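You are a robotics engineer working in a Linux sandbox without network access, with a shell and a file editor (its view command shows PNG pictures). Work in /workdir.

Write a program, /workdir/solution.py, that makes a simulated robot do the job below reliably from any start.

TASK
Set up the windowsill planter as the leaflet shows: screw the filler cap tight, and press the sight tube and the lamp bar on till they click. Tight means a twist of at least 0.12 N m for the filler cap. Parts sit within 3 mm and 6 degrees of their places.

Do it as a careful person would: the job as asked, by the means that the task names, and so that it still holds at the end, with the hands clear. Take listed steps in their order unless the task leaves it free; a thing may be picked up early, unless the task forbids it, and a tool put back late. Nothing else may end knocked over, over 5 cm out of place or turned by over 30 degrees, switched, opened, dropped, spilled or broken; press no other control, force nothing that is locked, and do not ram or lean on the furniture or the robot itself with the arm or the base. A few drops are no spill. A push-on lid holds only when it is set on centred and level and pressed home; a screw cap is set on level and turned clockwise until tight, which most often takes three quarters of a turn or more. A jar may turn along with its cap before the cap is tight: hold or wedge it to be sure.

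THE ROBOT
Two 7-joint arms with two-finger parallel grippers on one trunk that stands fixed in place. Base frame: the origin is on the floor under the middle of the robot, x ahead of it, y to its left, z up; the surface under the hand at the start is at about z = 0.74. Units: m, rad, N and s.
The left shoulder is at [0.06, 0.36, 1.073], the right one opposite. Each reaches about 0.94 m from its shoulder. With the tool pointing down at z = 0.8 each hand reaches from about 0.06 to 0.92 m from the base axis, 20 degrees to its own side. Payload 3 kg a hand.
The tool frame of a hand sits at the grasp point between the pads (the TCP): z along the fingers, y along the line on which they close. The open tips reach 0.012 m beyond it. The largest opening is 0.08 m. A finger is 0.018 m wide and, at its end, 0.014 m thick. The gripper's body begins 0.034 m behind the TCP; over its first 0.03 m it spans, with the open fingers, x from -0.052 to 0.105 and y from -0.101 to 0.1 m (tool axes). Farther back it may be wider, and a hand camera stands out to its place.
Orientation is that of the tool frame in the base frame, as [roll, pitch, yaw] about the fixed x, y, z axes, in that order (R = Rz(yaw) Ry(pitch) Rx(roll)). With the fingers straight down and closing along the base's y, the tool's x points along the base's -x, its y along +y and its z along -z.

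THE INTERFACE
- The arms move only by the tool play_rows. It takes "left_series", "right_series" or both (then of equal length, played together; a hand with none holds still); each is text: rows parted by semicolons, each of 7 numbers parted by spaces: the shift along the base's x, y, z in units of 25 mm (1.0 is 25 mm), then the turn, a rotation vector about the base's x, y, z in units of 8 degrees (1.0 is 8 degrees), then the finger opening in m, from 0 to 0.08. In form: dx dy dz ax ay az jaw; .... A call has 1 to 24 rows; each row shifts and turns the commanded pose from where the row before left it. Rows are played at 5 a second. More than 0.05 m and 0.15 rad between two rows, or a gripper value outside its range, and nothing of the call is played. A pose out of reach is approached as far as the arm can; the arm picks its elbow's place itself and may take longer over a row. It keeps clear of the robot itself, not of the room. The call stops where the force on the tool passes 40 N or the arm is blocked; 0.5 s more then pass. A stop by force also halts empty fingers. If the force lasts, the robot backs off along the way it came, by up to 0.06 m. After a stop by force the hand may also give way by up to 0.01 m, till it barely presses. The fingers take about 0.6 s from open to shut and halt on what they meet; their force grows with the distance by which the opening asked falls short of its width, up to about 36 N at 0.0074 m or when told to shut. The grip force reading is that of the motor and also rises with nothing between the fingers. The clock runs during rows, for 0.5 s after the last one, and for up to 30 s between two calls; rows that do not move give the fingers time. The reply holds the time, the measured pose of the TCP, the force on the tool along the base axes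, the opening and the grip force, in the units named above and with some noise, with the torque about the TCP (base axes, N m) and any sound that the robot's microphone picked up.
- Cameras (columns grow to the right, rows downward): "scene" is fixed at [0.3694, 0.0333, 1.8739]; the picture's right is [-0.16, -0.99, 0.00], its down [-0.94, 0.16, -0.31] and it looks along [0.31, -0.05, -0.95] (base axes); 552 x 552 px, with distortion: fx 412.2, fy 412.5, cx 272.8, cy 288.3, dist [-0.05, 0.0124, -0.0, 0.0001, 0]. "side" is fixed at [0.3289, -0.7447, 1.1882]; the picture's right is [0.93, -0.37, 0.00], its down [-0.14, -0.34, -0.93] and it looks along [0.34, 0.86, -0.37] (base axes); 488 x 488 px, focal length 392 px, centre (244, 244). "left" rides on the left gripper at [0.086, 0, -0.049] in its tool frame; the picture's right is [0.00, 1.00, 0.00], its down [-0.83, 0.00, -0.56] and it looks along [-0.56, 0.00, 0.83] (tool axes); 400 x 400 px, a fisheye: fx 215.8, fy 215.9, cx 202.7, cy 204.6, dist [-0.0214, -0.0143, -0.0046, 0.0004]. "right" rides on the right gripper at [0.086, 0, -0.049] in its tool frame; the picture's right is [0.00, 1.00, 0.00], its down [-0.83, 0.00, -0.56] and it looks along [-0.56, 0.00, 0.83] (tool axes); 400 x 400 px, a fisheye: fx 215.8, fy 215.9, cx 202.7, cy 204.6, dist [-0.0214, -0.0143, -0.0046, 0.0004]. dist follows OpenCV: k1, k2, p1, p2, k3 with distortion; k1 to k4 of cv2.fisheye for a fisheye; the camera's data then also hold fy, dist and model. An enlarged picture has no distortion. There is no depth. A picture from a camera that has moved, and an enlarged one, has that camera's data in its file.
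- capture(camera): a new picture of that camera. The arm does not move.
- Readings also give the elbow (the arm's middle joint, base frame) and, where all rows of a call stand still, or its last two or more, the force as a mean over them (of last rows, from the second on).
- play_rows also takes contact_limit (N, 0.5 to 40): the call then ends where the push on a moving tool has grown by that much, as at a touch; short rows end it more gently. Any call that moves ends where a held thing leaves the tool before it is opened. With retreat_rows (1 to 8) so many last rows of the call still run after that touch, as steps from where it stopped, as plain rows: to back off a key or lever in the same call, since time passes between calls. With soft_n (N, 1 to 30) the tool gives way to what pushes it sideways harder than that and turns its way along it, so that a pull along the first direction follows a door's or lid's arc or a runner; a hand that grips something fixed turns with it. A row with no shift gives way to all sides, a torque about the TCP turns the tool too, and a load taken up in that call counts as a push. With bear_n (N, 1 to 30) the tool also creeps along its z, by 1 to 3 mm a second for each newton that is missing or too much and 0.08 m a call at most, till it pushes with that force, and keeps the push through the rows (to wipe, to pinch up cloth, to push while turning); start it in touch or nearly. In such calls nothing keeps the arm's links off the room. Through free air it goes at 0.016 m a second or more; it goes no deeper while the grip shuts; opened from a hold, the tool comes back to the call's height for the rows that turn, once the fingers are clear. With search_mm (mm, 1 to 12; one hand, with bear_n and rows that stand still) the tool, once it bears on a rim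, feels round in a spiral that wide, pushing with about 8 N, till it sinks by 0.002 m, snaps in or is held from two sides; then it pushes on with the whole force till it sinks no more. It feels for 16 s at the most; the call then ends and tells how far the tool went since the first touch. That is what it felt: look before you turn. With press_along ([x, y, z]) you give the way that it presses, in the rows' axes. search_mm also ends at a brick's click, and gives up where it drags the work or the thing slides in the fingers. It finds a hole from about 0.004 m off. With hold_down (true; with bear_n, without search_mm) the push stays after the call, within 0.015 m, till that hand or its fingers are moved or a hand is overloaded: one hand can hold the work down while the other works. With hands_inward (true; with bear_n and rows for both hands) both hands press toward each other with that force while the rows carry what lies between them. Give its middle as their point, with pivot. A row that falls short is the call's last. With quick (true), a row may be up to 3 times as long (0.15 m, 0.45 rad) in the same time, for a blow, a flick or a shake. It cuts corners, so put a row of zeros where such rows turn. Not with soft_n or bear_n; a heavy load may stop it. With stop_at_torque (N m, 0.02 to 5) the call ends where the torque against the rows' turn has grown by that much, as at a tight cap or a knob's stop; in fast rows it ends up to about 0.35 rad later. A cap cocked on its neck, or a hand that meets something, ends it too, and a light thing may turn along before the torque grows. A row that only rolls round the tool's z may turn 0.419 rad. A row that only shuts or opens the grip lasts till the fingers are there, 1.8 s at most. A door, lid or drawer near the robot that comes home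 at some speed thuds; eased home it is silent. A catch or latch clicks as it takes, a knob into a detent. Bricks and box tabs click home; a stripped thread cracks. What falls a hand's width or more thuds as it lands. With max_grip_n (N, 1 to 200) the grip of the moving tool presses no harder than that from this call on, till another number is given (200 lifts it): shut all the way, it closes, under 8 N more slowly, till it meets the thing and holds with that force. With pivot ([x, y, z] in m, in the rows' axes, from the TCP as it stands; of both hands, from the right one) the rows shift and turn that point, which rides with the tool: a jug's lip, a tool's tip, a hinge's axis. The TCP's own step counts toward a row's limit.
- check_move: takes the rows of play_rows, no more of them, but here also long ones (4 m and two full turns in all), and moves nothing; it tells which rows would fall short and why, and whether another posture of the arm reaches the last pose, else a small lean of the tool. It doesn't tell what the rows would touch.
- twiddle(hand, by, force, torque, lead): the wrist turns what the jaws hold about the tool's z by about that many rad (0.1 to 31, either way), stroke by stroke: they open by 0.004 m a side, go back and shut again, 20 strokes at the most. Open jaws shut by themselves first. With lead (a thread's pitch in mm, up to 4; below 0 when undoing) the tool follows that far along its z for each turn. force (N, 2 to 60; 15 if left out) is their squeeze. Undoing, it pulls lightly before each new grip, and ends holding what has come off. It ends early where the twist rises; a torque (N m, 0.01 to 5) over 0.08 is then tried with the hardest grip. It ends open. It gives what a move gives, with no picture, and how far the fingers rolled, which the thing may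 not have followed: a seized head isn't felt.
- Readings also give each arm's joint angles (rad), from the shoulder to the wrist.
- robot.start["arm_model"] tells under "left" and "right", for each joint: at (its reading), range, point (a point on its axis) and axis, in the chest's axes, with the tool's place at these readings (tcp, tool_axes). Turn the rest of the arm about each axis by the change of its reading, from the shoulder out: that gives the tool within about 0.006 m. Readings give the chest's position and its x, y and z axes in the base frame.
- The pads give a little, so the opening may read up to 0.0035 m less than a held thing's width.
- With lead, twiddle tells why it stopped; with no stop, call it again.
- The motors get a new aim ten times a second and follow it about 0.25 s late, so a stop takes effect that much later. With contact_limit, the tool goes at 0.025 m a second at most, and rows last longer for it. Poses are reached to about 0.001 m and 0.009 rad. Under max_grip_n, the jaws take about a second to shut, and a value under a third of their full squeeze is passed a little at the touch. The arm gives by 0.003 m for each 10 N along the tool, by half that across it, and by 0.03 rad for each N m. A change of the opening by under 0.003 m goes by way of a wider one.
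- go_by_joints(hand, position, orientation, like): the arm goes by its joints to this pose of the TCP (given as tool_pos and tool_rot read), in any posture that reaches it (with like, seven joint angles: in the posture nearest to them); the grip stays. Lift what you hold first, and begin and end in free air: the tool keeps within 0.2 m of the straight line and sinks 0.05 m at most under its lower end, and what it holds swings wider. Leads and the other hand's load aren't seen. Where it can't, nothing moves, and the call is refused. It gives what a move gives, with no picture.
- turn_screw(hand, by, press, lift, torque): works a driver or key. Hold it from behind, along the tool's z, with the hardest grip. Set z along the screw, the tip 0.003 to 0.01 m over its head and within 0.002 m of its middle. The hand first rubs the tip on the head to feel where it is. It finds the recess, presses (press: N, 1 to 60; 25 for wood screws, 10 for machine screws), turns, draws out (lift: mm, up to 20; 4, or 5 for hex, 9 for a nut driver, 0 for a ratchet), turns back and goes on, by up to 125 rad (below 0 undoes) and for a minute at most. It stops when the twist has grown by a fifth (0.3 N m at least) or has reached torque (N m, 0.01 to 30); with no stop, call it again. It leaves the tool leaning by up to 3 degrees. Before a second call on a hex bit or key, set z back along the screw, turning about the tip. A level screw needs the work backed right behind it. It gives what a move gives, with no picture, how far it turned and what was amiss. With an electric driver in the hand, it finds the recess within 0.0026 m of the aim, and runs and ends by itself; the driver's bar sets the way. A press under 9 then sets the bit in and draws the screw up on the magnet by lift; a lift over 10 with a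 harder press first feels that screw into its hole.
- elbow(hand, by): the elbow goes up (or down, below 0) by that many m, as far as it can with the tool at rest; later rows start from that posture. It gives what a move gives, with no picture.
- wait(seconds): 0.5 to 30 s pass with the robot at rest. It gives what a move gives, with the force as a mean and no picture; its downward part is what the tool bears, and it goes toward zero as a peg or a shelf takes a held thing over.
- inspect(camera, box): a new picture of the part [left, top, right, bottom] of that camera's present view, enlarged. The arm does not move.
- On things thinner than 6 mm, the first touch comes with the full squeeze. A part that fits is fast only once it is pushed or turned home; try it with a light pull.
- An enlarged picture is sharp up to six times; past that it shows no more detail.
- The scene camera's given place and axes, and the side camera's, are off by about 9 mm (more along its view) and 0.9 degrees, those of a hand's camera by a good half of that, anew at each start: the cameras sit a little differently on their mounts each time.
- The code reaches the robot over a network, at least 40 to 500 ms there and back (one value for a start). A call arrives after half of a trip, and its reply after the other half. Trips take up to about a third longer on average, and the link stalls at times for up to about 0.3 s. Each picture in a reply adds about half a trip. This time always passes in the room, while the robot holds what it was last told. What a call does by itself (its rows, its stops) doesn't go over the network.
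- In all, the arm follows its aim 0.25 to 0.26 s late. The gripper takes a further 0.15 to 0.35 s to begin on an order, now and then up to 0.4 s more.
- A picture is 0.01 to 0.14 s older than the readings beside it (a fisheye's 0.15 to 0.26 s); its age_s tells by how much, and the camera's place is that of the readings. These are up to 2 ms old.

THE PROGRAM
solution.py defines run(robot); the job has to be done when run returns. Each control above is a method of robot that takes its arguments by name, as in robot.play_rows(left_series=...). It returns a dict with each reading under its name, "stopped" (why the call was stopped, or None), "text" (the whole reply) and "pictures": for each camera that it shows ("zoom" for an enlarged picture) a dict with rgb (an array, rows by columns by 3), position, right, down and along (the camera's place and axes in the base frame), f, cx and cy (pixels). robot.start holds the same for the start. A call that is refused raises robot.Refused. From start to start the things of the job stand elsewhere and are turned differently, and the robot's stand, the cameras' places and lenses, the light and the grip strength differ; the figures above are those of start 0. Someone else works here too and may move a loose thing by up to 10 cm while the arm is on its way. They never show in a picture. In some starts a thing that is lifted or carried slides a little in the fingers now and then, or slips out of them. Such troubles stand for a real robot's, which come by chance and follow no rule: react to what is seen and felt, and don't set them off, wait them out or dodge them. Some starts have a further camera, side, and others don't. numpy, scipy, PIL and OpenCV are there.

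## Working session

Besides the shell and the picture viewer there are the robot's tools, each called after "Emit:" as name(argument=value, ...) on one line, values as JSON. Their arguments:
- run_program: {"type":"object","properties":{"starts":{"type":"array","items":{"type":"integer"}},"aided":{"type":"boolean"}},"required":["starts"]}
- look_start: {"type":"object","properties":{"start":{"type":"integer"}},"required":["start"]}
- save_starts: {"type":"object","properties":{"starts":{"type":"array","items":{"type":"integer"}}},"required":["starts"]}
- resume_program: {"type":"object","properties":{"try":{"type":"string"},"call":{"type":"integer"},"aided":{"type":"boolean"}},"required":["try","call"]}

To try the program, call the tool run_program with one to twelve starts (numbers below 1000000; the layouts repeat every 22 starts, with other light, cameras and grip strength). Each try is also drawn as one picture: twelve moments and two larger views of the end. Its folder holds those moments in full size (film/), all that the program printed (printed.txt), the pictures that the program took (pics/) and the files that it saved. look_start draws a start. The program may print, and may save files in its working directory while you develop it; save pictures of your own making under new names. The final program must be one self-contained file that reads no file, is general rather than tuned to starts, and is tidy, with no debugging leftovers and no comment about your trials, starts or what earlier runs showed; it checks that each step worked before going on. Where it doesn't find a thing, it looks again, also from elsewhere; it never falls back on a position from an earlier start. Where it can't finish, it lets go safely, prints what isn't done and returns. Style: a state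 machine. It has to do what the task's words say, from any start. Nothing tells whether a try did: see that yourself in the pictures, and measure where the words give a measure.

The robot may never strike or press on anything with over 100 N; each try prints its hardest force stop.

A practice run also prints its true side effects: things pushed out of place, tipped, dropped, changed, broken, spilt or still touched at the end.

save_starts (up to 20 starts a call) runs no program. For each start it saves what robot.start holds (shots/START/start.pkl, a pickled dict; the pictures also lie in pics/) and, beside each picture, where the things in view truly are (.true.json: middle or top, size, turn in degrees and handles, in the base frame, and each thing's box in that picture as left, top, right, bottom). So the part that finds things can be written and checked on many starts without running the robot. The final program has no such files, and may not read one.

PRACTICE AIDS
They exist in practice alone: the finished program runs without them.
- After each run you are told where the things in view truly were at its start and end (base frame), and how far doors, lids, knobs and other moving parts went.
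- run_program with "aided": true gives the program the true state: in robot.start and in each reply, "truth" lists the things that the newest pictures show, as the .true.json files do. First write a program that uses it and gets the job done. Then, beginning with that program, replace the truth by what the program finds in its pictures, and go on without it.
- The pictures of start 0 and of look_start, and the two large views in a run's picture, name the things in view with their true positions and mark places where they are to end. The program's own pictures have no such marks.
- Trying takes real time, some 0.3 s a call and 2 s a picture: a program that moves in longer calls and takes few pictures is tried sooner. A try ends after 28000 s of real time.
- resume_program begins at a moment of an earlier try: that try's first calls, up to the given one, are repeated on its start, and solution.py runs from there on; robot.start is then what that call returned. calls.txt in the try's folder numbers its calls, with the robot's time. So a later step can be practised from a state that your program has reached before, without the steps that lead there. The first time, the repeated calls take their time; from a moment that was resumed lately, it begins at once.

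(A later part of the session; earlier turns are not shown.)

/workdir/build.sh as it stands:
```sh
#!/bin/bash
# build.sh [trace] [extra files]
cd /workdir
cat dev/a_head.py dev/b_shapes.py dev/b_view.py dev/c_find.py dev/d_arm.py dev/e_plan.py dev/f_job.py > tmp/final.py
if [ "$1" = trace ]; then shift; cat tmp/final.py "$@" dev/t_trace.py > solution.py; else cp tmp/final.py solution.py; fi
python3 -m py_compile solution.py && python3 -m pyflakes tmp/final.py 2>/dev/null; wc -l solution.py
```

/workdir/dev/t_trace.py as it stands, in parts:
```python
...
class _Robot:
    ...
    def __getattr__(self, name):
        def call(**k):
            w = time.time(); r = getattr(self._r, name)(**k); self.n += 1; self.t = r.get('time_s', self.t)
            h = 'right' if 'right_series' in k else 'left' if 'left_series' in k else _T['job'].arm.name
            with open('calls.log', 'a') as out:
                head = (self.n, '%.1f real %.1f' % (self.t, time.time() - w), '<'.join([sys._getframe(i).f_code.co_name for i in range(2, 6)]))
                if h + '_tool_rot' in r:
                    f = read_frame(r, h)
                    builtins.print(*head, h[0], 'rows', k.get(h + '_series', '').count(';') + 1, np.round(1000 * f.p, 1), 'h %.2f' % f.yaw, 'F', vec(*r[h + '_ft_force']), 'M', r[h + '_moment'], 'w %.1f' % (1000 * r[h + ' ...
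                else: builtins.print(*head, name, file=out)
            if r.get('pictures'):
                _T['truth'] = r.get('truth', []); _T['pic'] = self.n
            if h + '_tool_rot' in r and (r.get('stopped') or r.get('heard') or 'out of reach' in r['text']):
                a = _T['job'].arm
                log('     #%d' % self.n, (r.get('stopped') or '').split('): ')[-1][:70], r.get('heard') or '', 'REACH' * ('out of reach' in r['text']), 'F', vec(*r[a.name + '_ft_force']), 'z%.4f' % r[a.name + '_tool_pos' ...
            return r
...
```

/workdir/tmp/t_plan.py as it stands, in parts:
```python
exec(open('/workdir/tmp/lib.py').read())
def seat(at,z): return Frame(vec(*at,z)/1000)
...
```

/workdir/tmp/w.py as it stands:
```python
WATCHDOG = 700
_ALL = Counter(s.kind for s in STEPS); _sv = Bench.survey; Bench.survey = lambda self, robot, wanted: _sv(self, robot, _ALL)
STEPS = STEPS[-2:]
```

```bash
cd /workdir; cat dev/f_job.py
```

```text
# ---------------------------------------------------------------- what stands where

DECK_HEIGHT = 0.055
DECKED = SHAPES["tank"] + [solid.altered(lift=DECK_HEIGHT) for solid in SHAPES["deck"]]
SEEN = 0.6


def measure(views, thing, slack):
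    """Fits a standing thing near where it is thought to be. Gives its frame and the fit's support."""
    frame, swivel = thing.frame, 0.12 * bool(HANDLING[thing.kind].spins)
    return locate(views, SHAPES[thing.kind], frame, freedoms(frame, x=0.01, y=0.01, z=0.002, yaw=swivel),
                  freedoms(frame, x=slack, y=slack, yaw=swivel))


def fit_mount(views, solids, frame):
    """Finds how a hand camera sits on its mount from its views of the tank. Gives that and the tank's frame."""
    mount = np.zeros(6)
    for slack in (0.03, 0.006, 0.003):
        fits = [(view, *locate([view], solids, frame, freedoms(frame, None, 0.01, 0.01, 0.01, 0.02, 0.02, 0.05),
                               freedoms(frame, x=slack, y=slack, z=slack / 2, yaw=2 * slack))) for view in views]
        fits = [(view, first) for view, first, support in fits if support > SEEN + 0.1]
        if len(fits) < 4:
            raise Trouble("the pictures of the tank do not agree")
        clear, firsts = zip(*fits)
        frame, _ = refine(clear, solids, frame, freedoms(frame, x=0.02, y=0.02, yaw=0.05), firsts, mount)
        for view in views:
            view.camera = view.given.nudged(mount)
    return mount, frame


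class Bench:
    """The things on the table: the tank, the parts seated on it, the loose parts and the rest."""

    def __init__(self):
        self.tank, self.seated, self.loose, self.fixed = None, [], [], []
        self.overhead, self.drift = None, np.zeros(3)

    @property
    def mounted(self):
        """The seated parts, whose frames are kept in the tank's, in the base frame."""
        return [Thing(part.kind, self.tank.frame @ part.frame) for part in self.seated]

    @property
    def things(self):
        return self.fixed + self.loose + ([self.tank] + self.mounted if self.tank else [])

    @property
    def decked(self):
        return any(part.kind == "deck" for part in self.seated)

    @property
    def planter(self):
        return DECKED if self.decked else SHAPES["tank"]

    def survey(self, robot, wanted):
        """Finds everything afresh with the scene camera."""
        def view_of(picture):
            return View({**picture, "position": picture["position"] + self.drift})

        views = [view_of(robot.capture(camera="scene")["pictures"]["scene"])]
        for x, y in itertools.product((0.47, 0.87), (-0.36, 0.08, 0.52)):
            corners = np.array(list(itertools.product((x - 0.21, x + 0.21), (y - 0.23, y + 0.23), [TABLE])))
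            views.append(view_of(robot.inspect(camera="scene", box=views[0].box(corners, 0))["pictures"]["zoom"]))
        self.overhead = Overhead(views, wood_colour(views[1:4]), (0.24, -0.62), (1.15, 0.78))
        self.find_tank(self.overhead)
        found = recognise(self.overhead, {kind: wanted.get(kind, int(kind not in HANDLING)) for kind in SOUGHT},
                          [self.tank] + self.mounted)
        self.loose = [thing for thing in found if thing.kind in HANDLING]
        self.fixed = [thing for thing in found if thing.kind not in HANDLING]
        back = max((thing.frame.p[0] + 0.19 for thing in found if thing.kind == "leaflet"), default=1.02)
        self.fixed.append(Thing("wall", upright(back, 0, TABLE, -np.pi / 2)))

    def find_tank(self, overhead):
        kind, height = ("deck", DECK_HEIGHT) if self.decked else ("tank", 0)
        found = overhead.search(kind, [rest.raised(height) for rest in standing(kind)])
        if not found or found[0][0] < 0.7:
            raise Trouble("the tank is not to be seen")
        frame = found[0][1]
        yaw = self.tank.frame.yaw + wrap(frame.yaw - self.tank.frame.yaw, np.pi) if self.seated else frame.yaw
        self.tank = Thing("tank", upright(*frame.p[:2], TABLE, yaw))

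    def correct(self, shift):
        """Takes it that the scene camera has seen everything off by a shift."""
        self.drift = self.drift + shift
        self.overhead.camera = self.overhead.camera.moved(shift)
        for thing in self.loose + self.fixed:
            thing.frame = thing.frame.moved(shift)

    def measure_tank(self, views, slack, pivot=None, swivel=0.0):
        """Fits the planter near where it was; it may also have swivelled by so much about a pivot."""
        views = [view.behind([part for part in self.mounted if part.kind != "deck"]) for view in views]
        frame = upright(*self.tank.frame.p[:2], TABLE, self.tank.frame.yaw)
        frame, support = locate(views, self.planter, frame, freedoms(frame, x=0.01, y=0.01, z=0.0015, yaw=0.05),
                                freedoms(frame, pivot, x=slack, y=slack, yaw=4 * slack + swivel))
        if support < SEEN - 0.15:
            raise Trouble("the tank is not where it was")
        self.tank.frame = frame

    def refresh(self, view, part):
        """Corrects the places of a loose part and its neighbours."""
        for thing in self.loose:
            if norm(thing.frame.p - part.frame.p) < 0.2:
                frame, support = measure([view], thing, 0.02)
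                if support > SEEN + 0.1 * (thing is not part):
                    thing.frame = frame
                elif thing is part:
                    raise Trouble(f"the {part.kind} is not where it was")


# ---------------------------------------------------------------- the job

def seat_at(spot, height):
    return Frame(vec(*spot, height) / 1000)


# The leaflet's order: each part with its seat in the tank's frame.
STEPS = [Thing("float", seat_at(WELL, 5)), Thing("deck", seat_at((0, 0), 55)),
         Thing("cap", seat_at(NECK, 72.7)), Thing("tube", seat_at(WELL, 65)),
         *[Thing(kind, seat_at(HOLES[hole], height))
           for kind, height in (("pot", 33), ("seedling", 36), ("dome", 65)) for hole in (1, 0, 2)],
         Thing("post", seat_at(SOCKET, 5)), Thing("bar", seat_at((0, 28.8), 195))]
CAP_HOME, CAP_PITCH, CAP_TORQUE = seat_at(NECK, 65), 0.0025, 0.19

# Looks at the tank for calibration: its point in the picture's middle, heading, lean and distance.
SIGHTS = [((0, 0), 0, 0, 0.35), ((0, 0.13), 0.3, 0, 0.3), ((0, 0.05), 1.5, 0, 0.2), ((-0.12, 0), 0, -0.2, 0.36),
          ((0, -0.1), -0.3, 0, 0.22), ((0, -0.05), -1.5, 0, 0.33), ((0, 0), -2.9, 0.1, 0.27)]
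# Sideways offsets, in mm, at which a part that does not go in is tried again.
RETRIES = [(0, 0), (0, 0), (1.3, 0), (-1.3, 0), (0, 1.3), (0, -1.3), (1.7, 1.7), (-1.7, -1.7), (1.7, -1.7), (-1.7, 1.7)]
DEPTH_TOLERANCE = 0.0035
MOST_SETBACKS, MOST_STATES = 14, 600


class Job:
    """The state machine. Each state is a method that gives the next one."""

    def __init__(self, robot):
        self.robot, self.bench = robot, Bench()
        self.arms = [Arm(robot, name) for name in HANDS]
        self.steps = list(STEPS)
        self.plan = self.held = self.seat = self.target = self.sight = None
        self.attempt = self.setbacks = 0
        self.dragged = False

    def run(self):
        state = self.survey
        for _ in range(MOST_STATES):
            try:
                state = state()
            except (Trouble, self.robot.Refused) as trouble:
                print("Setback:", trouble)
                self.setbacks += 1
                state = self.recover if self.setbacks < MOST_SETBACKS else None
            if state is None:
                break
        self.finish()

    # ------------------------------------------------------------ helpers

    @property
    def arm(self):
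        """The arm at work."""
        return self.arms[0]

    @property
    def how(self):
        return HANDLING[self.plan.part.kind]

    @property
    def carried(self):
        """The held part in the base frame."""
        return Thing(self.held.kind, self.arm.pose.frame @ self.held.frame)

    def holding_at(self, frame):
        """The pose that brings the held part to a frame."""
        return Pose.of(frame @ self.held.frame.inverse(), self.plan.place.heading)

    def use(self, arm):
        if arm is not self.arm:
            self.park(self.arm)
            self.arms.reverse()

    def park(self, arm):
        if norm(arm.aim.p - arm.home.p) > 0.02:
            way = Space(self.bench.things).route(arm, arm.aim, arm.home, 80)
            arm.move(*way or (arm.aim.level(arm.home.p[2]), arm.home))

    def travel(self, goal):
        opening = self.how.width if self.held else 1000 * self.arm.jaw
        way = Space(self.bench.things).route(self.arm, self.arm.aim, goal, opening, self.held)
        if not way:
            raise Trouble("there is no free way for the hand")
        self.arm.move(way[0], way[0], way[1], way[1], goal, speed=0.14 if self.held else 0.2, rest=2)
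        if self.held:
            self.feel_part()

    def feel_part(self):
        if abs(1000 * self.arm.width - self.how.width + 1) > 3.5:
            raise Trouble(f"the {self.plan.part.kind} is not between the pads")

    def look_at(self, point, heading, lean, distance):
        pose = Space(self.bench.things).vantage(self.arm, point, heading, lean, distance)
        if not pose:
            raise Trouble("there is no place to look from")
        self.travel(pose)
        return self.arm.look()

    # ------------------------------------------------------------ finding things

    def survey(self):
        for arm in self.arms:
            self.park(arm)
        self.bench.survey(self.robot, Counter(step.kind for step in self.steps))
        return self.calibrate

    def calibrate(self):
        """Finds how a hand's camera sits on its mount, from several pictures of the tank."""
        waiting = [arm for arm in self.arms if arm.wood is None]
        if not waiting:
            return self.choose
        self.use(waiting[-1])
        arm, bench, views = self.arm, self.bench, []
        before = bench.tank.frame.p
        for (ahead, aside), heading, lean, distance in SIGHTS:
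            point = bench.tank.frame.p + (ahead, arm.side * aside, 0.03)
            pose = Space(bench.things).vantage(arm, point, arm.bearing(point) + arm.side * heading, lean, distance)
            if pose:
                self.travel(pose)
                views.append(arm.look())
                if len(views) == 1:
                    bench.find_tank(Overhead(views, wood_colour(views), before - 0.27, before + 0.27))
        arm.mount, bench.tank.frame = fit_mount(views, bench.planter, bench.tank.frame)
        arm.wood = wood_colour(views)
        if len(waiting) == 2:
            bench.correct(bench.tank.frame.p - before)
        return self.calibrate

    def choose(self):
        """Plans the next move for the leaflet's next step."""
        if not self.steps:
            return None
        step, bench = self.steps[0], self.bench
        parts = [part for part in bench.loose if part.kind == step.kind]
        if not parts:
            raise Trouble(f"no {step.kind} is to be seen")
        goal, planter = bench.tank.frame @ step.frame, [bench.tank] + bench.mounted
        self.plan = plan_step(self.arms, parts, goal, bench.things, bench.loose, bench.overhead)
        if not self.plan and bench.decked and not self.dragged:
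            others = [thing for thing in bench.fixed + bench.loose + planter if thing is not parts[0]]
            self.plan = plan_drag(self.arms, parts[0], goal, others, planter)
        if not self.plan:
            raise Trouble(f"no hand can get at the {step.kind}")
        self.use(self.plan.arm)
        return self.approach

    def approach(self):
        """Looks at the part from near by, and plans again with what is seen."""
        plan, part = self.plan, self.plan.part
        self.arm.jaw = (self.how.width + JAW_PLAYS[0]) / 1000
        distance = 0.17 + 0.4 * np.ptp(SKIN[part.kind], axis=0).max()
        self.sight = self.look_at(part.skin.mean(0), plan.pick.heading, 0.1, distance)
        self.bench.refresh(self.sight, part)
        fresh = plan_move([self.arm], part, plan.goal, [thing for thing in self.bench.things if thing is not part])
        if not fresh:
            return self.choose
        self.plan = replace(fresh, purpose=plan.purpose)
        return self.pick

    # ------------------------------------------------------------ moving a part

    def pick(self):
        plan, part, arm = self.plan, self.plan.part, self.arm
        arm.jaw = plan.opening / 1000
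        self.travel(plan.pick.raised(LIFT))
        frame, support = measure([arm.look(part.skin), self.sight], part, 0.005)
        if support < SEEN:
            raise Trouble(f"the {part.kind} is not where it was")
        part.frame = frame
        plan.pick = Pose.of(frame @ plan.load.frame.inverse(), plan.pick.heading)
        arm.settle(plan.pick.raised(LIFT - 0.004))
        arm.move(plan.pick.raised(0.004), speed=0.025, contact_limit=5)
        arm.settle(plan.pick)
        arm.set_jaw(0)
        self.feel_part()
        if plan.purpose == "drag":
            return self.drag
        self.bench.loose.remove(part)
        self.held = Thing(part.kind, arm.pose.frame.inverse() @ frame)
        arm.move(arm.aim.raised(LIFT), speed=0.06)
        self.seat, self.attempt = self.bench.tank.frame.inverse() @ plan.goal, 0
        return self.align if plan.purpose == "seat" else self.set_aside

    def peek(self, hover):
        """A pose near the hover pose from which the camera sees past the held part."""
        space = Space(self.bench.things)
        poses = [hover.moved(self.bench.tank.frame.R @ offset / 1000) for offset in self.how.peeks]
        return next((pose for pose in poses if space.free(self.arm, [pose], 0.012, self.how.width, self.held)), hover)

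    def see_held(self, view):
        """Measures how the part sits in the fingers."""
        tool, frame = self.arm.pose.frame, self.carried.frame
        frame, support = locate([view], SHAPES[self.held.kind], frame,
                                freedoms(frame, tool, 0.002, 0.0005, 0.002, 0.02, 0.04, 0.01),
                                freedoms(frame, tool, x=0.005, z=0.005, pitch=0.1))
        if support < SEEN:
            raise Trouble(f"the {self.held.kind} is not seen in the fingers")
        self.held.frame = tool.inverse() @ frame

    def align(self):
        """Measures the planter and the held part from over its seat."""
        bench, arm, rise = self.bench, self.arm, self.how.entry / 1000 + HOVER
        self.travel(self.peek(self.holding_at(bench.tank.frame @ self.seat).raised(rise)))
        wide = arm.look().behind([self.carried])
        bench.measure_tank([wide], 0.015)
        self.travel(self.holding_at(bench.tank.frame @ self.seat).raised(rise))
        close = arm.look(np.vstack([self.carried.skin, self.carried.skin - rise * UP]))
        self.see_held(close)
        bench.measure_tank([wide, close.behind([self.carried])], 0.002)
        self.target = bench.tank.frame @ self.seat
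        if self.held.kind == "bar":
            post = next(part.frame for part in bench.mounted if part.kind == "post")
            frame, support = locate([wide], SHAPES["post"], post, freedoms(post, None, 0.0005, 0.0005, 0, 0.015, 0.015),
                                    freedoms(post, roll=0.03, pitch=0.03))
            if support < SEEN:
                raise Trouble("the post is not seen in its socket")
            self.target = frame @ post.inverse() @ self.target
        return self.lower

    def sink(self, target):
        """Lowers the held part till it meets something; gives how far it stays over the target."""
        arm, goal = self.arm, self.holding_at(target)
        arm.settle(goal.raised(self.how.entry / 1000 + 0.003), self.held.frame.p)
        for _ in range(4):
            before = arm.pose.p[2]
            arm.go(arm.aim.level(goal.p[2] - 0.003), speed=0.012, contact_limit=self.how.push)
            short = self.carried.frame.p[2] - target.p[2]
            if short < DEPTH_TOLERANCE / 2 or before - arm.pose.p[2] < 0.0007:
                break
        self.feel_part()
        return short

    def lower(self):
        """Seats the part, and presses it till it clicks if it is one that does."""
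        arm = self.arm
        arm.heard = ""
        seated = self.sink(self.target.moved(vec(*RETRIES[self.attempt], 0) / 1000)) < DEPTH_TOLERANCE
        if seated and self.how.click:
            arm.bear(self.how.click)
            seated = "snap" in arm.heard
        if seated:
            return self.release
        self.attempt += 1
        arm.move(arm.aim.level(self.holding_at(self.target).p[2] + self.how.entry / 1000 + HOVER), speed=0.04)
        if self.attempt == len(RETRIES):
            raise Trouble(f"the {self.held.kind} does not go in")
        return self.align

    def let_go(self):
        if self.arm.force[2] > 2.5:
            self.arm.bear(1.5)
        self.arm.set_jaw(self.plan.opening / 1000)
        self.held = None
        self.arm.move(self.arm.aim.raised(LIFT), speed=0.06, rest=2)

    def set_aside(self):
        """Stands the held part on the table for later."""
        plan = self.plan
        self.travel(self.holding_at(plan.goal).raised(self.how.entry / 1000 + HOVER))
        self.see_held(self.arm.look(self.carried.skin))
        self.sink(plan.goal)
        self.bench.loose.append(Thing(plan.part.kind, plan.goal))
        self.let_go()
        return self.choose

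    def drag(self):
        """Slides the planter by the deck's fin."""
        shift, tank = (self.plan.goal.p - self.plan.part.frame.p) * (1, 1, 0), self.bench.tank
        self.dragged = True
        self.arm.move(self.arm.aim.moved(shift), speed=0.015, contact_limit=10)
        tank.frame = tank.frame.moved(shift)
        self.let_go()
        self.bench.measure_tank([self.arm.look()], 0.01)
        return self.choose

    def release(self):
        self.let_go()
        return self.check

    def see_seated(self, kind, target):
        """Whether the hand camera shows a part at its seat."""
        solids = [solid.altered(HANDLING[kind].shown / 1000) for solid in SHAPES[kind] if solid.high > HANDLING[kind].shown / 1000]
        points = np.vstack([solid.points for solid in solids])
        view = self.arm.look(target.out(points))
        frame, support = locate([view], solids, target, freedoms(target, None, 0.002, 0.002, 0.002, 0.02, 0.02, 0.01),
                                freedoms(target, x=0.004, y=0.004))
        return support > 0.3 and norm((frame.out(points) - target.out(points)).mean(0)) < 0.004

    def check(self):
        step = self.steps[0]
        if not self.see_seated(step.kind, self.target):
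            print(f"the {step.kind} is not seen at its seat")
        self.bench.seated.append(Thing(step.kind, self.seat))
        self.steps.pop(0)
        return self.tighten if step.kind == "cap" else self.choose

    # ------------------------------------------------------------ the cap

    def cap_grip(self, heading):
        return Pose.at((self.bench.tank.frame @ CAP_HOME).p + 0.0183 * UP, heading)

    def stroke_of(self, arm):
        """The longest run of headings, clockwise, through which an arm can turn the cap."""
        space = Space([thing for thing in self.bench.things if thing.kind != "cap"])
        headings = arm.bearing(self.cap_grip(0).p) + np.arange(3.6, -3.7, -0.1)
        runs = itertools.groupby(headings, lambda heading: space.free(arm, [self.cap_grip(heading)], 0.004, 44))
        return max((list(run) for free, run in runs if free), key=len, default=[])[1:-1]

    def snug(self):
        """Turns the cap on by small steps under a firm push; whether the twist rose to that of a tight one."""
        arm, twists = self.arm, [0.0]
        arm.bear(16)
        for _ in range(40):
            arm.move(Pose.at(arm.aim.p, arm.aim.heading - 0.007))
            twists.append(arm.moment[2])
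            if np.mean(twists[-3:]) > CAP_TORQUE:
                return True
        return False

    def tighten(self):
        """Screws the cap down, stroke by stroke."""
        stroke, arm = max(((self.stroke_of(arm), arm) for arm in self.arms), key=lambda option: len(option[0]))
        if len(stroke) < 5:
            raise Trouble("there is no room to turn the cap")
        self.use(arm)
        first, last = stroke[0], max(stroke[-1], stroke[0] - 4.3)
        arm.jaw = 0.046
        self.travel(self.cap_grip(first).raised(LIFT))
        self.bench.measure_tank([arm.look()], 0.015)
        arm.settle(self.cap_grip(first).raised(0.025))
        arm.move(self.cap_grip(first), speed=0.025, contact_limit=5)
        tight = False
        for _ in range(int(30 / (first - last)) + 1):
            arm.move(self.cap_grip(first))
            arm.settle(self.cap_grip(first))
            arm.set_jaw(0)
            self.feel_part()
            arm.bear(6)
            end = Pose.at(arm.aim.p - CAP_PITCH * (first - last) / (2 * np.pi) * UP, last)
            tight = not arm.go(end, swing=0.3, stop_at_torque=0.14) and self.snug()
            arm.bear(1.5)
            arm.set_jaw(0.046)
            if tight:
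                break
        arm.move(arm.aim.raised(LIFT), speed=0.06, rest=2)
        neck = self.bench.tank.frame @ CAP_HOME
        self.bench.seated[-1].frame = CAP_HOME
        if not (tight and self.see_seated("cap", neck)):
            print("the cap is not tight")
        middle = self.bench.tank.frame.p + 0.06 * UP
        self.bench.measure_tank([self.look_at(middle, arm.bearing(middle), 0, 0.26)], 0.008, neck, 0.3)
        return self.choose

    # ------------------------------------------------------------ when things go wrong

    def recover(self):
        """Puts back what is held and clears the view."""
        arm = self.arm
        if self.held and arm.width > 0.005:
            back = Pose.of(self.plan.part.frame @ self.held.frame.inverse(), self.plan.pick.heading)
            self.travel(back.raised(LIFT))
            arm.go(back.raised(-0.003), speed=0.02, contact_limit=3)
        self.held = None
        if arm.jaw == 0:
            arm.set_jaw(arm.width + JAW_PLAYS[0] / 1000)
        arm.go(arm.aim.raised(LIFT), speed=0.06)
        return self.survey

    def finish(self):
        for arm in self.arms:
            self.park(arm)
        if self.steps:
            print("Not done:", ", ".join(step.kind for step in self.steps))
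        else:
            print("The planter is set up.")


def run(robot):
    Job(robot).run()
```

```bash
cd /workdir; python3 - <<'E'
import sys
sys.path.insert(0,'/workdir/tmp'); from ed import *
sub('t_trace.py', "'<'.join([sys._getframe(i).f_code.co_name for i in range(2, 6)]))", "'<'.join([f.name for f in traceback.extract_stack(limit=6)][-3::-1]))")
E
echo 'WATCHDOG = 3300' > tmp/w.py; ./build.sh trace tmp/w.py; cat dev/d_arm.py
```

```text
1677 solution.py

# ---------------------------------------------------------------- arms

CAMERA_AT = vec(0.086, 0, -0.049)
CAMERA_ALONG = vec(-0.562, 0, 0.827)
UPPER_ARM, FOREARM = np.hypot(0.316, 0.0825), np.hypot(0.384, 0.0825)
WRIST_BACK, WRIST_ASIDE = 0.2075, 0.088


@dataclass
class Pose:
    """A tool frame with its heading counted through whole turns, as the wrist winds."""
    frame: Frame
    heading: float

    @staticmethod
    def of(frame, near):
        return Pose(frame, near + wrap(frame.yaw - near))

    @staticmethod
    def at(point, heading, lean=0.0):
        return Pose(Frame(np.array(point, float), tool_axes(heading, lean)), heading)

    @property
    def p(self):
        return self.frame.p

    def moved(self, shift):
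        return Pose(self.frame.moved(shift), self.heading)

    def raised(self, height):
        return self.moved(height * UP)

    def level(self, z):
        return self.raised(z - self.p[2])

    def toward(self, goal, share):
        start, end = (about_z(-pose.heading) @ pose.frame.R for pose in (self, goal))
        heading = self.heading + share * (goal.heading - self.heading)
        axes = about_z(heading) @ turn(share * turn_of(end @ start.T)) @ start
        return Pose(Frame(self.p + share * (goal.p - self.p), axes), heading)

    def steps_to(self, goal, shift, angle):
        start, end = (about_z(-pose.heading) @ pose.frame.R for pose in (self, goal))
        swing = np.hypot(goal.heading - self.heading, 1.4 * norm(turn_of(end @ start.T)))
        count = int(np.ceil(max(norm(goal.p - self.p) / shift, swing / angle, 1e-9)))
        return [self.toward(goal, (i + 1) / count) for i in range(count)]


def row_between(start, end, jaw):
    numbers = [*(end.p - start.p) / 0.025,
               *turn_of(end.frame.R @ start.frame.R.T) / np.radians(8), jaw]
    return " ".join(f"{number:.6f}" for number in numbers)


def read_frame(reply, hand):
    roll, pitch, yaw = reply[hand + "_tool_rot"]
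    return Frame(vec(*reply[hand + "_tool_pos"]),
                 about_z(yaw) @ turn((0, pitch, 0)) @ turn((roll, 0, 0)))


class Arm:
    """One arm: keeps the commanded pose, plays paths and knows what it can reach."""

    def __init__(self, robot, name):
        self.robot, self.name = robot, name
        self.side = 1 if name == "left" else -1
        model = robot.start["arm_model"][name]
        self.shoulder = vec(*robot.start["chest position"]) + model["point"][0]
        self.limits = np.array(model["range"])
        self.reply, self.heard = robot.start, ""
        self.aim = self.pose
        self.jaw = min(self.width, 0.08)
        self.mount, self.wood = np.zeros(6), None
        self.lens = View(robot.start["pictures"][name])
        self.eye = self.aim.frame.inverse() @ self.lens.given
        self.home = Pose.at((0.29, 0.57 * self.side, 1.05), 0.3 * self.side)

    @property
    def pose(self):
        frame = read_frame(self.reply, self.name)
        return Pose.of(frame, self.bearing(frame.p) + self.side * self.reply[self.name + "_joint angles"][6])

    @property
    def width(self):
        return self.reply[self.name + "_grip_width"]

    @property
    def force(self):
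        return vec(*self.reply[self.name + "_ft_force"])

    @property
    def moment(self):
        return vec(*self.reply[self.name + "_moment"])

    def bearing(self, point):
        return float(np.arctan2(*(point - self.shoulder)[1::-1]))

    def windings(self, frame):
        """The poses, whole turns of the wrist apart, that might give a tool frame."""
        neutral = self.bearing(frame.p) + self.side * self.limits[6].mean()
        first = Pose.of(frame, neutral)
        other = Pose(frame, first.heading - np.sign(first.heading - neutral) * 2 * np.pi)
        return [first] + [other] * int(abs(other.heading - neutral) < 3.5)

    def posture(self, poses):
        """Elbow-up posture for each pose: (room to the nearest limit, elbow, wrist).

        The room is in metres of stretch; a radian of a joint counts as a tenth of a metre.
        """
        point = np.array([pose.p for pose in poses])
        axes = np.array([pose.frame.R for pose in poses])
        heading = np.array([pose.heading for pose in poses])
        along = axes[:, :, 2]
        flange = point - WRIST_BACK * along - self.shoulder
        aside = unit(np.cross(along, np.cross(UP, flange)))
        for _ in range(12):
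            wrist = flange - WRIST_ASIDE * aside
            far = np.linalg.norm(wrist, axis=1)
            ahead = unit(wrist * (1, 1, 0))
            span = np.clip(far, 0.1, UPPER_ARM + FOREARM - 1e-4)
            rise = np.arcsin(wrist[:, 2] / far)
            upper = rise + np.arccos((UPPER_ARM**2 + span**2 - FOREARM**2) / (2 * UPPER_ARM * span))
            fore = rise - np.arccos((FOREARM**2 + span**2 - UPPER_ARM**2) / (2 * FOREARM * span)) - 0.212
            forearm = ahead * np.cos(fore)[:, None] + UP * np.sin(fore)[:, None]
            left = np.cross(UP, ahead)
            hinge = np.cross(forearm, along) + 1e-3 * left
            hinge = unit(hinge * np.sign(np.sum(hinge * left, 1))[:, None])
            wanted = unit(np.cross(along, hinge))
            unsettled = np.linalg.norm(wanted - aside, axis=1)
            aside = unit(aside + wanted)
        roll = np.arccos(np.clip(np.sum(hinge * left, 1), -1, 1))
        bend = np.arctan2(np.sum(forearm * aside, 1), np.sum(forearm * along, 1))
        twist = np.arctan2(np.sum(axes[:, :, 1] * -aside, 1), np.sum(axes[:, :, 0] * -aside, 1))
        winding = heading - np.arctan2(ahead[:, 1], ahead[:, 0])
        twist = (winding + wrap(twist - winding)) * self.side
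        angles = np.min([twist - self.limits[6, 0] - 0.15, self.limits[6, 1] - twist - 0.15,
                         self.limits[1, 1] - (np.pi / 2 - upper - 0.255) - 0.02, bend + 0.3,
                         1.3 - roll, 0.3 - 3 * unsettled], axis=0)
        other_hand = np.linalg.norm((point - self.home.p * (1, -1, 1))[:, :2], axis=1) - 0.27
        room = np.min([UPPER_ARM + FOREARM - far, far - 0.21, 0.1 * angles, other_hand], axis=0)
        elbow = UPPER_ARM * (ahead * np.cos(upper)[:, None] + UP * np.sin(upper)[:, None])
        return room, elbow + self.shoulder, wrist + self.shoulder

    def play(self, poses, **options):
        """Plays a row for each pose. Gives False where the arm stopped or fell short."""
        for first in range(0, len(poses), 24):
            path = [self.aim] + poses[first:first + 24]
            rows = ";".join(row_between(a, b, self.jaw) for a, b in zip(path, path[1:]))
            self.reply = self.robot.play_rows(**{self.name + "_series": rows}, **options)
            self.heard += str(self.reply.get("heard", ""))
            self.aim = path[-1]
            if self.reply["stopped"] or "out of reach" in self.reply["text"]:
                self.aim = self.pose
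                return False
        return True

    def go(self, *goals, speed=0.2, swing=0.7, rest=0, **options):
        """Straight through the goals at that speed, then so many rows at rest."""
        poses = [self.aim]
        for goal in goals:
            poses += poses[-1].steps_to(goal, speed / 5, swing / 5)
        return self.play(poses[1:] + poses[-1:] * rest, **options)

    def move(self, *goals, **options):
        """The same, on a way that has to be free."""
        if not self.go(*goals, **options):
            raise Trouble(self.reply["stopped"] or "a pose was out of reach")

    def settle(self, goal, point=np.zeros(3)):
        """Goes to a goal nearby and corrects the aim till a point that rides with the tool is in its place."""
        self.move(goal, speed=0.06, swing=0.4, rest=1)
        for _ in range(4):
            here = self.pose.frame
            if norm(here.out(point) - goal.frame.out(point)) < 0.0005 and norm(here.R - goal.frame.R) < 0.008:
                break
            self.move(Pose.of(goal.frame @ here.inverse() @ self.aim.frame, goal.heading), speed=0.03, rest=1)
        self.aim = goal

    def bear(self, force):
        """Creeps down or up till the tool presses on what is under it with that force."""
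        for _ in range(10):
            missing = force - self.force[2]
            if abs(missing) < 1.2:
                break
            self.move(self.aim.raised(-np.clip(0.0004 * missing, -0.004, 0.002)), rest=1)

    def set_jaw(self, width):
        self.jaw = float(np.clip(width, 0, 0.08))
        self.play([self.aim])

    def screens(self, tool):
        """The hand itself, as what hides a part of its camera's picture."""
        return [(solid, tool @ BACKWARD) for solid in finger_blocks(round(1000 * self.width)) + HAND_BODY]

    def imagine(self, pose):
        """The view that the hand camera would have from a pose."""
        view = copy.copy(self.lens)
        view.camera, view.screens = (pose.frame @ self.eye).nudged(self.mount), self.screens(pose.frame)
        return view

    def look(self, points=None):
        """The hand camera's whole picture, or an enlarged one of some points that lie close together."""
        box = None if points is None else self.imagine(self.pose).box(points, 14)
        if box and box[2] - box[0] < 250:
            picture = self.robot.inspect(camera=self.name, box=box)["pictures"]["zoom"]
        else:
            picture = self.robot.capture(camera=self.name)["pictures"][self.name]
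        view = View(picture, self.mount)
        view.screens = self.screens(self.pose.frame)
        return view
```

```bash
cd /workdir; cat dev/e_plan.py
```

```text
# ---------------------------------------------------------------- planning

@dataclass(frozen=True)
class Handling:
    """How a kind of part is held and seated; lengths in mm."""
    width: float            # between the pads
    tip: float              # the fingertips' height over its foot
    entry: float            # how far over its seat it may first meet something
    shown: float = 0        # the height from which it can be seen once seated
    push: float = 3         # the force that seats it, N
    click: float = 0        # the force that then makes it click, N
    at: tuple = (0, 0)      # where it is held
    peeks: tuple = ((0, 0, 40),)    # the shifts in the tank's frame, best first, that show the camera its seat
    spins: tuple = ()       # the headings, in quarter turns, at which it can be held; any if none is given


HANDLING = {
    "float": Handling(11.7, 55, 57, shown=57),
    "deck": Handling(12, 12.4, 25, push=4, at=FIN, spins=(0, 2),
                     peeks=((0, -170, 90), (0, -140, 60), (0, -200, 150), (0, -80, 20))),
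    "cap": Handling(35, 4, 6),
    "tube": Handling(30, 28, 21, push=4, click=9),
    "pot": Handling(46.7, 33.8, 33, shown=32.7),
    "seedling": Handling(30.5, 40.7, 40, shown=39),
    "dome": Handling(14.7, 54.2, 40),
    "post": Handling(15.8, 166, 50, shown=62, push=4, spins=(0, 1, 2, 3)),
    "bar": Handling(22, 2.5, 14, click=7, at=LAMP_BLOCK, spins=(1, 3), peeks=((50, 0, 10), (-50, 0, 10))),
}
LEANS = (0, 0.17, -0.25, 0.33, 0.5, -0.5, 0.7, -0.75, 0.88)
JAW_PLAYS = (14, 7)
LIFT, HOVER, CARRY_HEIGHT = 0.048, 0.012, TABLE + 0.09
GOOD_PLAN, POOR_PLAN = 2.0, 1.5


def grasp_of(kind, spin, lean):
    """The tool's frame in that of the part that it holds."""
    how = HANDLING[kind]
    reach = 12.3 * np.cos(lean) + 9 * abs(np.sin(lean))
    short = max(12.3 * abs(np.sin(lean)) - 9 * np.cos(lean) + 2, 0) * np.sign(lean)
    return Frame((vec(*how.at, how.tip + reach) + about_z(spin)[:, 0] * short) / 1000, tool_axes(spin, lean))


def spins_of(kind, frame):
    if HANDLING[kind].spins:
        return np.pi / 2 * vec(*HANDLING[kind].spins)
    if frame.tilt < 0.15:
        return np.radians(np.arange(0, 360, 10))
    return np.arctan2(frame.R[2, 1], frame.R[2, 0]) + vec(0, np.pi)


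def gap_between(points, solids, frame):
    local = frame.into(points)
    return min(solid.distance(local).min(initial=1.0) for solid in solids)


def lowest(solids, frame):
    return min(frame.out(solid.points)[:, 2].min() for solid in solids)


class Space:
    """The things on the table as a cloud of points that the arms keep clear of."""

    def __init__(self, things):
        self.points = np.vstack([np.zeros((0, 3))] + [thing.skin for thing in things])

    def around(self, point, radius, floor=0.0):
        points = self.points[self.points[:, 2] > floor]
        return points[np.linalg.norm(points - point, axis=1) < radius]

    def arm_gap(self, pose, elbow, wrist):
        """The clearance of all but the fingers."""
        back = pose.frame @ BACKWARD
        body = HAND_BODY + [HAND_CAMERA]
        gaps = [gap_between(self.around(back.out((0, 0, 0.07)), 0.16), body, back), lowest(body, back) - TABLE - 0.008]
        joints = back.out((0, 0, 0.13)), back.out((0, 0, WRIST_BACK + 0.02)), wrist, elbow
        high = self.points[self.points[:, 2] > min(joint[2] for joint in joints) - 0.09]
        for start, end, radius in zip(joints, joints[1:], (0.047, 0.056, 0.06)):
            share = np.clip((high - start) @ (end - start) / norm(end - start) ** 2, 0, 1)
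            gaps.append(np.linalg.norm(high - start - share[:, None] * (end - start), axis=1).min(initial=1.0) - radius)
        return min(gaps)

    def finger_gap(self, pose, opening, downward=False):
        """The fingers' clearance; on the way down, what stays under their tips does not count."""
        back, fingers = pose.frame @ BACKWARD, finger_blocks(round(opening))
        return gap_between(self.around(pose.p, 0.1, downward * lowest(fingers, back)), fingers, back)

    def free(self, arm, poses, margin, opening, load=None):
        """Whether the arm reaches all these poses and clears everything by a margin, with its load."""
        room, elbows, wrists = arm.posture(poses)
        if room.min() < 0.002:
            return False
        for pose, elbow, wrist in zip(poses, elbows, wrists):
            if min(self.finger_gap(pose, opening), self.arm_gap(pose, elbow, wrist)) < margin:
                return False
            if load and gap_between(self.around(pose.p, 0.24), BULK[load.kind], pose.frame @ load.frame) < margin:
                return False
        return True

    def route(self, arm, start, goal, opening, load=None):
        """Poses to go through: up, across as low as is safe, and down. None if there is no free way."""
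        hanging = [pose.p[2] - lowest(BULK[load.kind], pose.frame @ load.frame) if load else 0.04
                   for pose in (start, start.toward(goal, 0.5), goal)]
        floor = max(start.p[2], goal.p[2], CARRY_HEIGHT + max(hanging))
        for margin, rise, back in itertools.product((0.018, 0.006), np.arange(0, 0.3, 0.025), (0, 0.05, 0.12)):
            first, last = (pose.level(floor + rise).moved(back * unit((arm.shoulder - pose.p) * (1, 1, 0)))
                           for pose in (start, goal))
            ends = start.steps_to(first, 0.02, 1) + last.steps_to(goal, 0.02, 1)[:-1]
            if (self.free(arm, [first] + first.steps_to(last, 0.03, 0.25), margin, opening, load)
                    and (self.free(arm, ends, 0.003, opening, load) if back else arm.posture(ends)[0].min() > 0)):
                return [first, last, goal]
        return None

    def vantage(self, arm, point, heading, lean, distance, margin=0.03):
        """A pose whose camera looks at a point, drawn back and up as far as need be; None if there is none."""
        axes = tool_axes(heading, lean)
        ideal = Pose(Frame(point - axes @ (CAMERA_AT + distance * CAMERA_ALONG), axes), heading)
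        inward = unit((arm.shoulder - ideal.p) * (1, 1, 0))
        for back, rise in sorted(itertools.product(np.arange(0, 0.25, 0.03), np.arange(0, 0.16, 0.03)), key=sum):
            pose = ideal.moved(back * inward + rise * UP)
            if arm.posture([pose])[0][0] > 0.015 and self.free(arm, [pose], margin, 80):
                return pose
        return None

    def holds(self, arm, kind, frame, lean, opening, lift):
        """The ways to hold a part that stands in a frame, as (worth, spin, pose)."""
        options = [(spin, pose) for spin in spins_of(kind, frame)
                   for pose in arm.windings(frame @ grasp_of(kind, spin, lean))]
        poses = [pose for _, pose in options]
        room, elbows, wrists = arm.posture(poses)
        room = np.minimum(room, arm.posture([pose.raised(lift) for pose in poses])[0])
        own, found = Space([Thing(kind, frame)]), []
        for index in np.flatnonzero(room > 0.004):
            spin, pose = options[index]
            gap = self.finger_gap(pose, opening, downward=True)
            for space in (self, own):
                if gap > 0.002:
                    gap = min(gap, space.arm_gap(pose, elbows[index], wrists[index]) + 0.004 * (space is own) - 0.002)
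            if gap > 0.002:
                twist = abs(pose.heading - arm.bearing(pose.p))
                found.append((min(gap / 0.012, 1) + 20 * min(room[index], 0.03) - 0.03 * twist, spin, pose))
        return found


@dataclass
class Plan:
    """One hand takes a part at the pick pose and lets go of it at the place pose."""
    worth: float
    arm: Arm
    part: Thing
    pick: Pose
    place: Pose
    opening: float
    purpose: str = "seat"

    def __post_init__(self):
        self.load = Thing(self.part.kind, self.pick.frame.inverse() @ self.part.frame)
        self.goal = self.place.frame @ self.load.frame

    @property
    def hover(self):
        return self.place.raised(HANDLING[self.part.kind].entry / 1000 + HOVER)


def plan_move(arms, part, goal, others):
    """The best plan to bring a part to a goal frame among other things, or None."""
    space, how, best = Space(others), HANDLING[part.kind], None
    for play, lean, (rank, arm) in itertools.product(JAW_PLAYS, LEANS, enumerate(arms)):
        cost, opening = abs(lean) + 0.15 * rank + 0.13 * (JAW_PLAYS[0] - play), how.width + play
        if best and best.worth > 3.1 - cost:
            continue
        picks = space.holds(arm, part.kind, part.frame, lean, opening, LIFT)
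        places = space.holds(arm, part.kind, goal, lean, opening, how.entry / 1000 + HOVER) if picks else []
        plans = [Plan(first + second - cost - 0.01 * abs(place.heading - pick.heading), arm, part, pick, place, opening)
                 for (first, spin, pick), (second, other_spin, place) in itertools.product(picks, places)
                 if spin == other_spin or part.kind not in ("deck", "bar")]
        for plan in sorted(plans, key=lambda plan: -plan.worth)[:2]:
            if (not best or plan.worth > best.worth) and space.route(
                    arm, plan.pick.raised(LIFT), plan.hover, how.width, plan.load):
                best = plan
    return best


def free_spots(part, others, overhead):
    """Frames on bare table at which a part could wait, the roomiest and handiest first."""
    points = Space([thing for thing in others if "tray" not in thing.kind]).points
    rims = Space([thing for thing in others if "tray" in thing.kind]).points
    yaws = (0, -np.pi / 2, np.pi / 2, np.pi) if part.kind in ("deck", "bar") else (0,)
    spots = []
    for x, y, yaw in itertools.product(np.arange(0.36, 0.7, 0.05), np.arange(-0.5, 0.65, 0.05), yaws):
        frame = upright(x, y, TABLE, yaw)
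        if overhead.bare(frame.out(SKIN[part.kind])) and gap_between(rims, BULK[part.kind], frame) > 0.03:
            room = gap_between(points[::3] * (1, 1, 0) + TABLE * UP, BULK[part.kind], frame)
            if room > 0.04:
                spots.append((min(room, 0.14) - 0.1 * norm(frame.p - part.frame.p), frame))
    return [frame for _, frame in sorted(spots, key=lambda spot: -spot[0])]


def plan_relay(arms, part, goal, others, overhead):
    """A plan to set a part down where a better plan can take it on to its goal."""
    spots = free_spots(part, others, overhead)
    spots = sorted(spots[:max(len(spots) // 2, 8)], key=lambda spot: norm(spot.p - goal.p) + norm(spot.p - part.frame.p))
    for spot in spots[:8]:
        first = plan_move(arms, part, spot, others)
        if not first and not HANDLING[part.kind].spins:
            return None
        second = first and plan_move(arms, Thing(part.kind, spot), goal, others)
        if second and second.worth > GOOD_PLAN:
            return replace(first, purpose="aside")
    return None


def plan_clearing(arms, part, goal, others, loose, overhead):
    """A plan to move aside a loose neighbour that keeps the hand from a part or from its goal."""
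    def nearness(thing):
        return min(np.linalg.norm(thing.skin - frame.p - 0.12 * UP, axis=1).min() for frame in (part.frame, goal))

    for blocker in sorted((thing for thing in loose if thing is not part), key=nearness)[:3]:
        rest = [thing for thing in others if thing is not blocker]
        if plan_move(arms, part, goal, rest) or plan_relay(arms, part, goal, rest, overhead):
            for spot in free_spots(blocker, rest + [part], overhead)[:8]:
                after = rest + [Thing(blocker.kind, spot)]
                plan = plan_move(arms, blocker, spot, rest + [part])
                if plan and (plan_move(arms, part, goal, after) or plan_relay(arms, part, goal, after, overhead)):
                    return replace(plan, purpose="aside")
    return None


def plan_drag(arms, part, goal, others, planter):
    """A plan to slide the planter, by its deck, a little way from a part that stands too close to it."""
    deck = next(thing for thing in planter if thing.kind == "deck")
    rest = [thing for thing in others if thing not in planter]
    for way in (0.018, 0.03):
        shift = -way * np.sign(deck.frame.into(part.frame.p)[1]) * deck.frame.R[:, 1]
        after = [Thing(thing.kind, thing.frame.moved(shift)) for thing in planter]
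        if plan_move(arms, part, goal.moved(shift), rest + after):
            plan = plan_move(arms, deck, deck.frame.moved(shift), [thing for thing in others if thing is not deck])
            return plan and replace(plan, purpose="drag")
    return None


def plan_step(arms, parts, goal, things, loose, overhead):
    """The next move toward getting one of some like parts to a goal: direct if that is easy, else by a detour."""
    def others(part):
        return [thing for thing in things if thing is not part]

    best = None
    for part in parts:
        plan = plan_move(arms, part, goal, others(part))
        if plan and (not best or plan.worth > best.worth):
            best = plan
        if best and best.worth > GOOD_PLAN:
            return best
    for part in parts:
        plan = plan_relay(arms, part, goal, others(part), overhead)
        if plan and plan.worth > (best.worth + 0.3 if best else 0):
            best = plan
    if not best or best.worth < POOR_PLAN:
        for part in parts:
            plan = plan_clearing(arms, part, goal, others(part), loose, overhead)
            if plan:
                return plan
    return best
```

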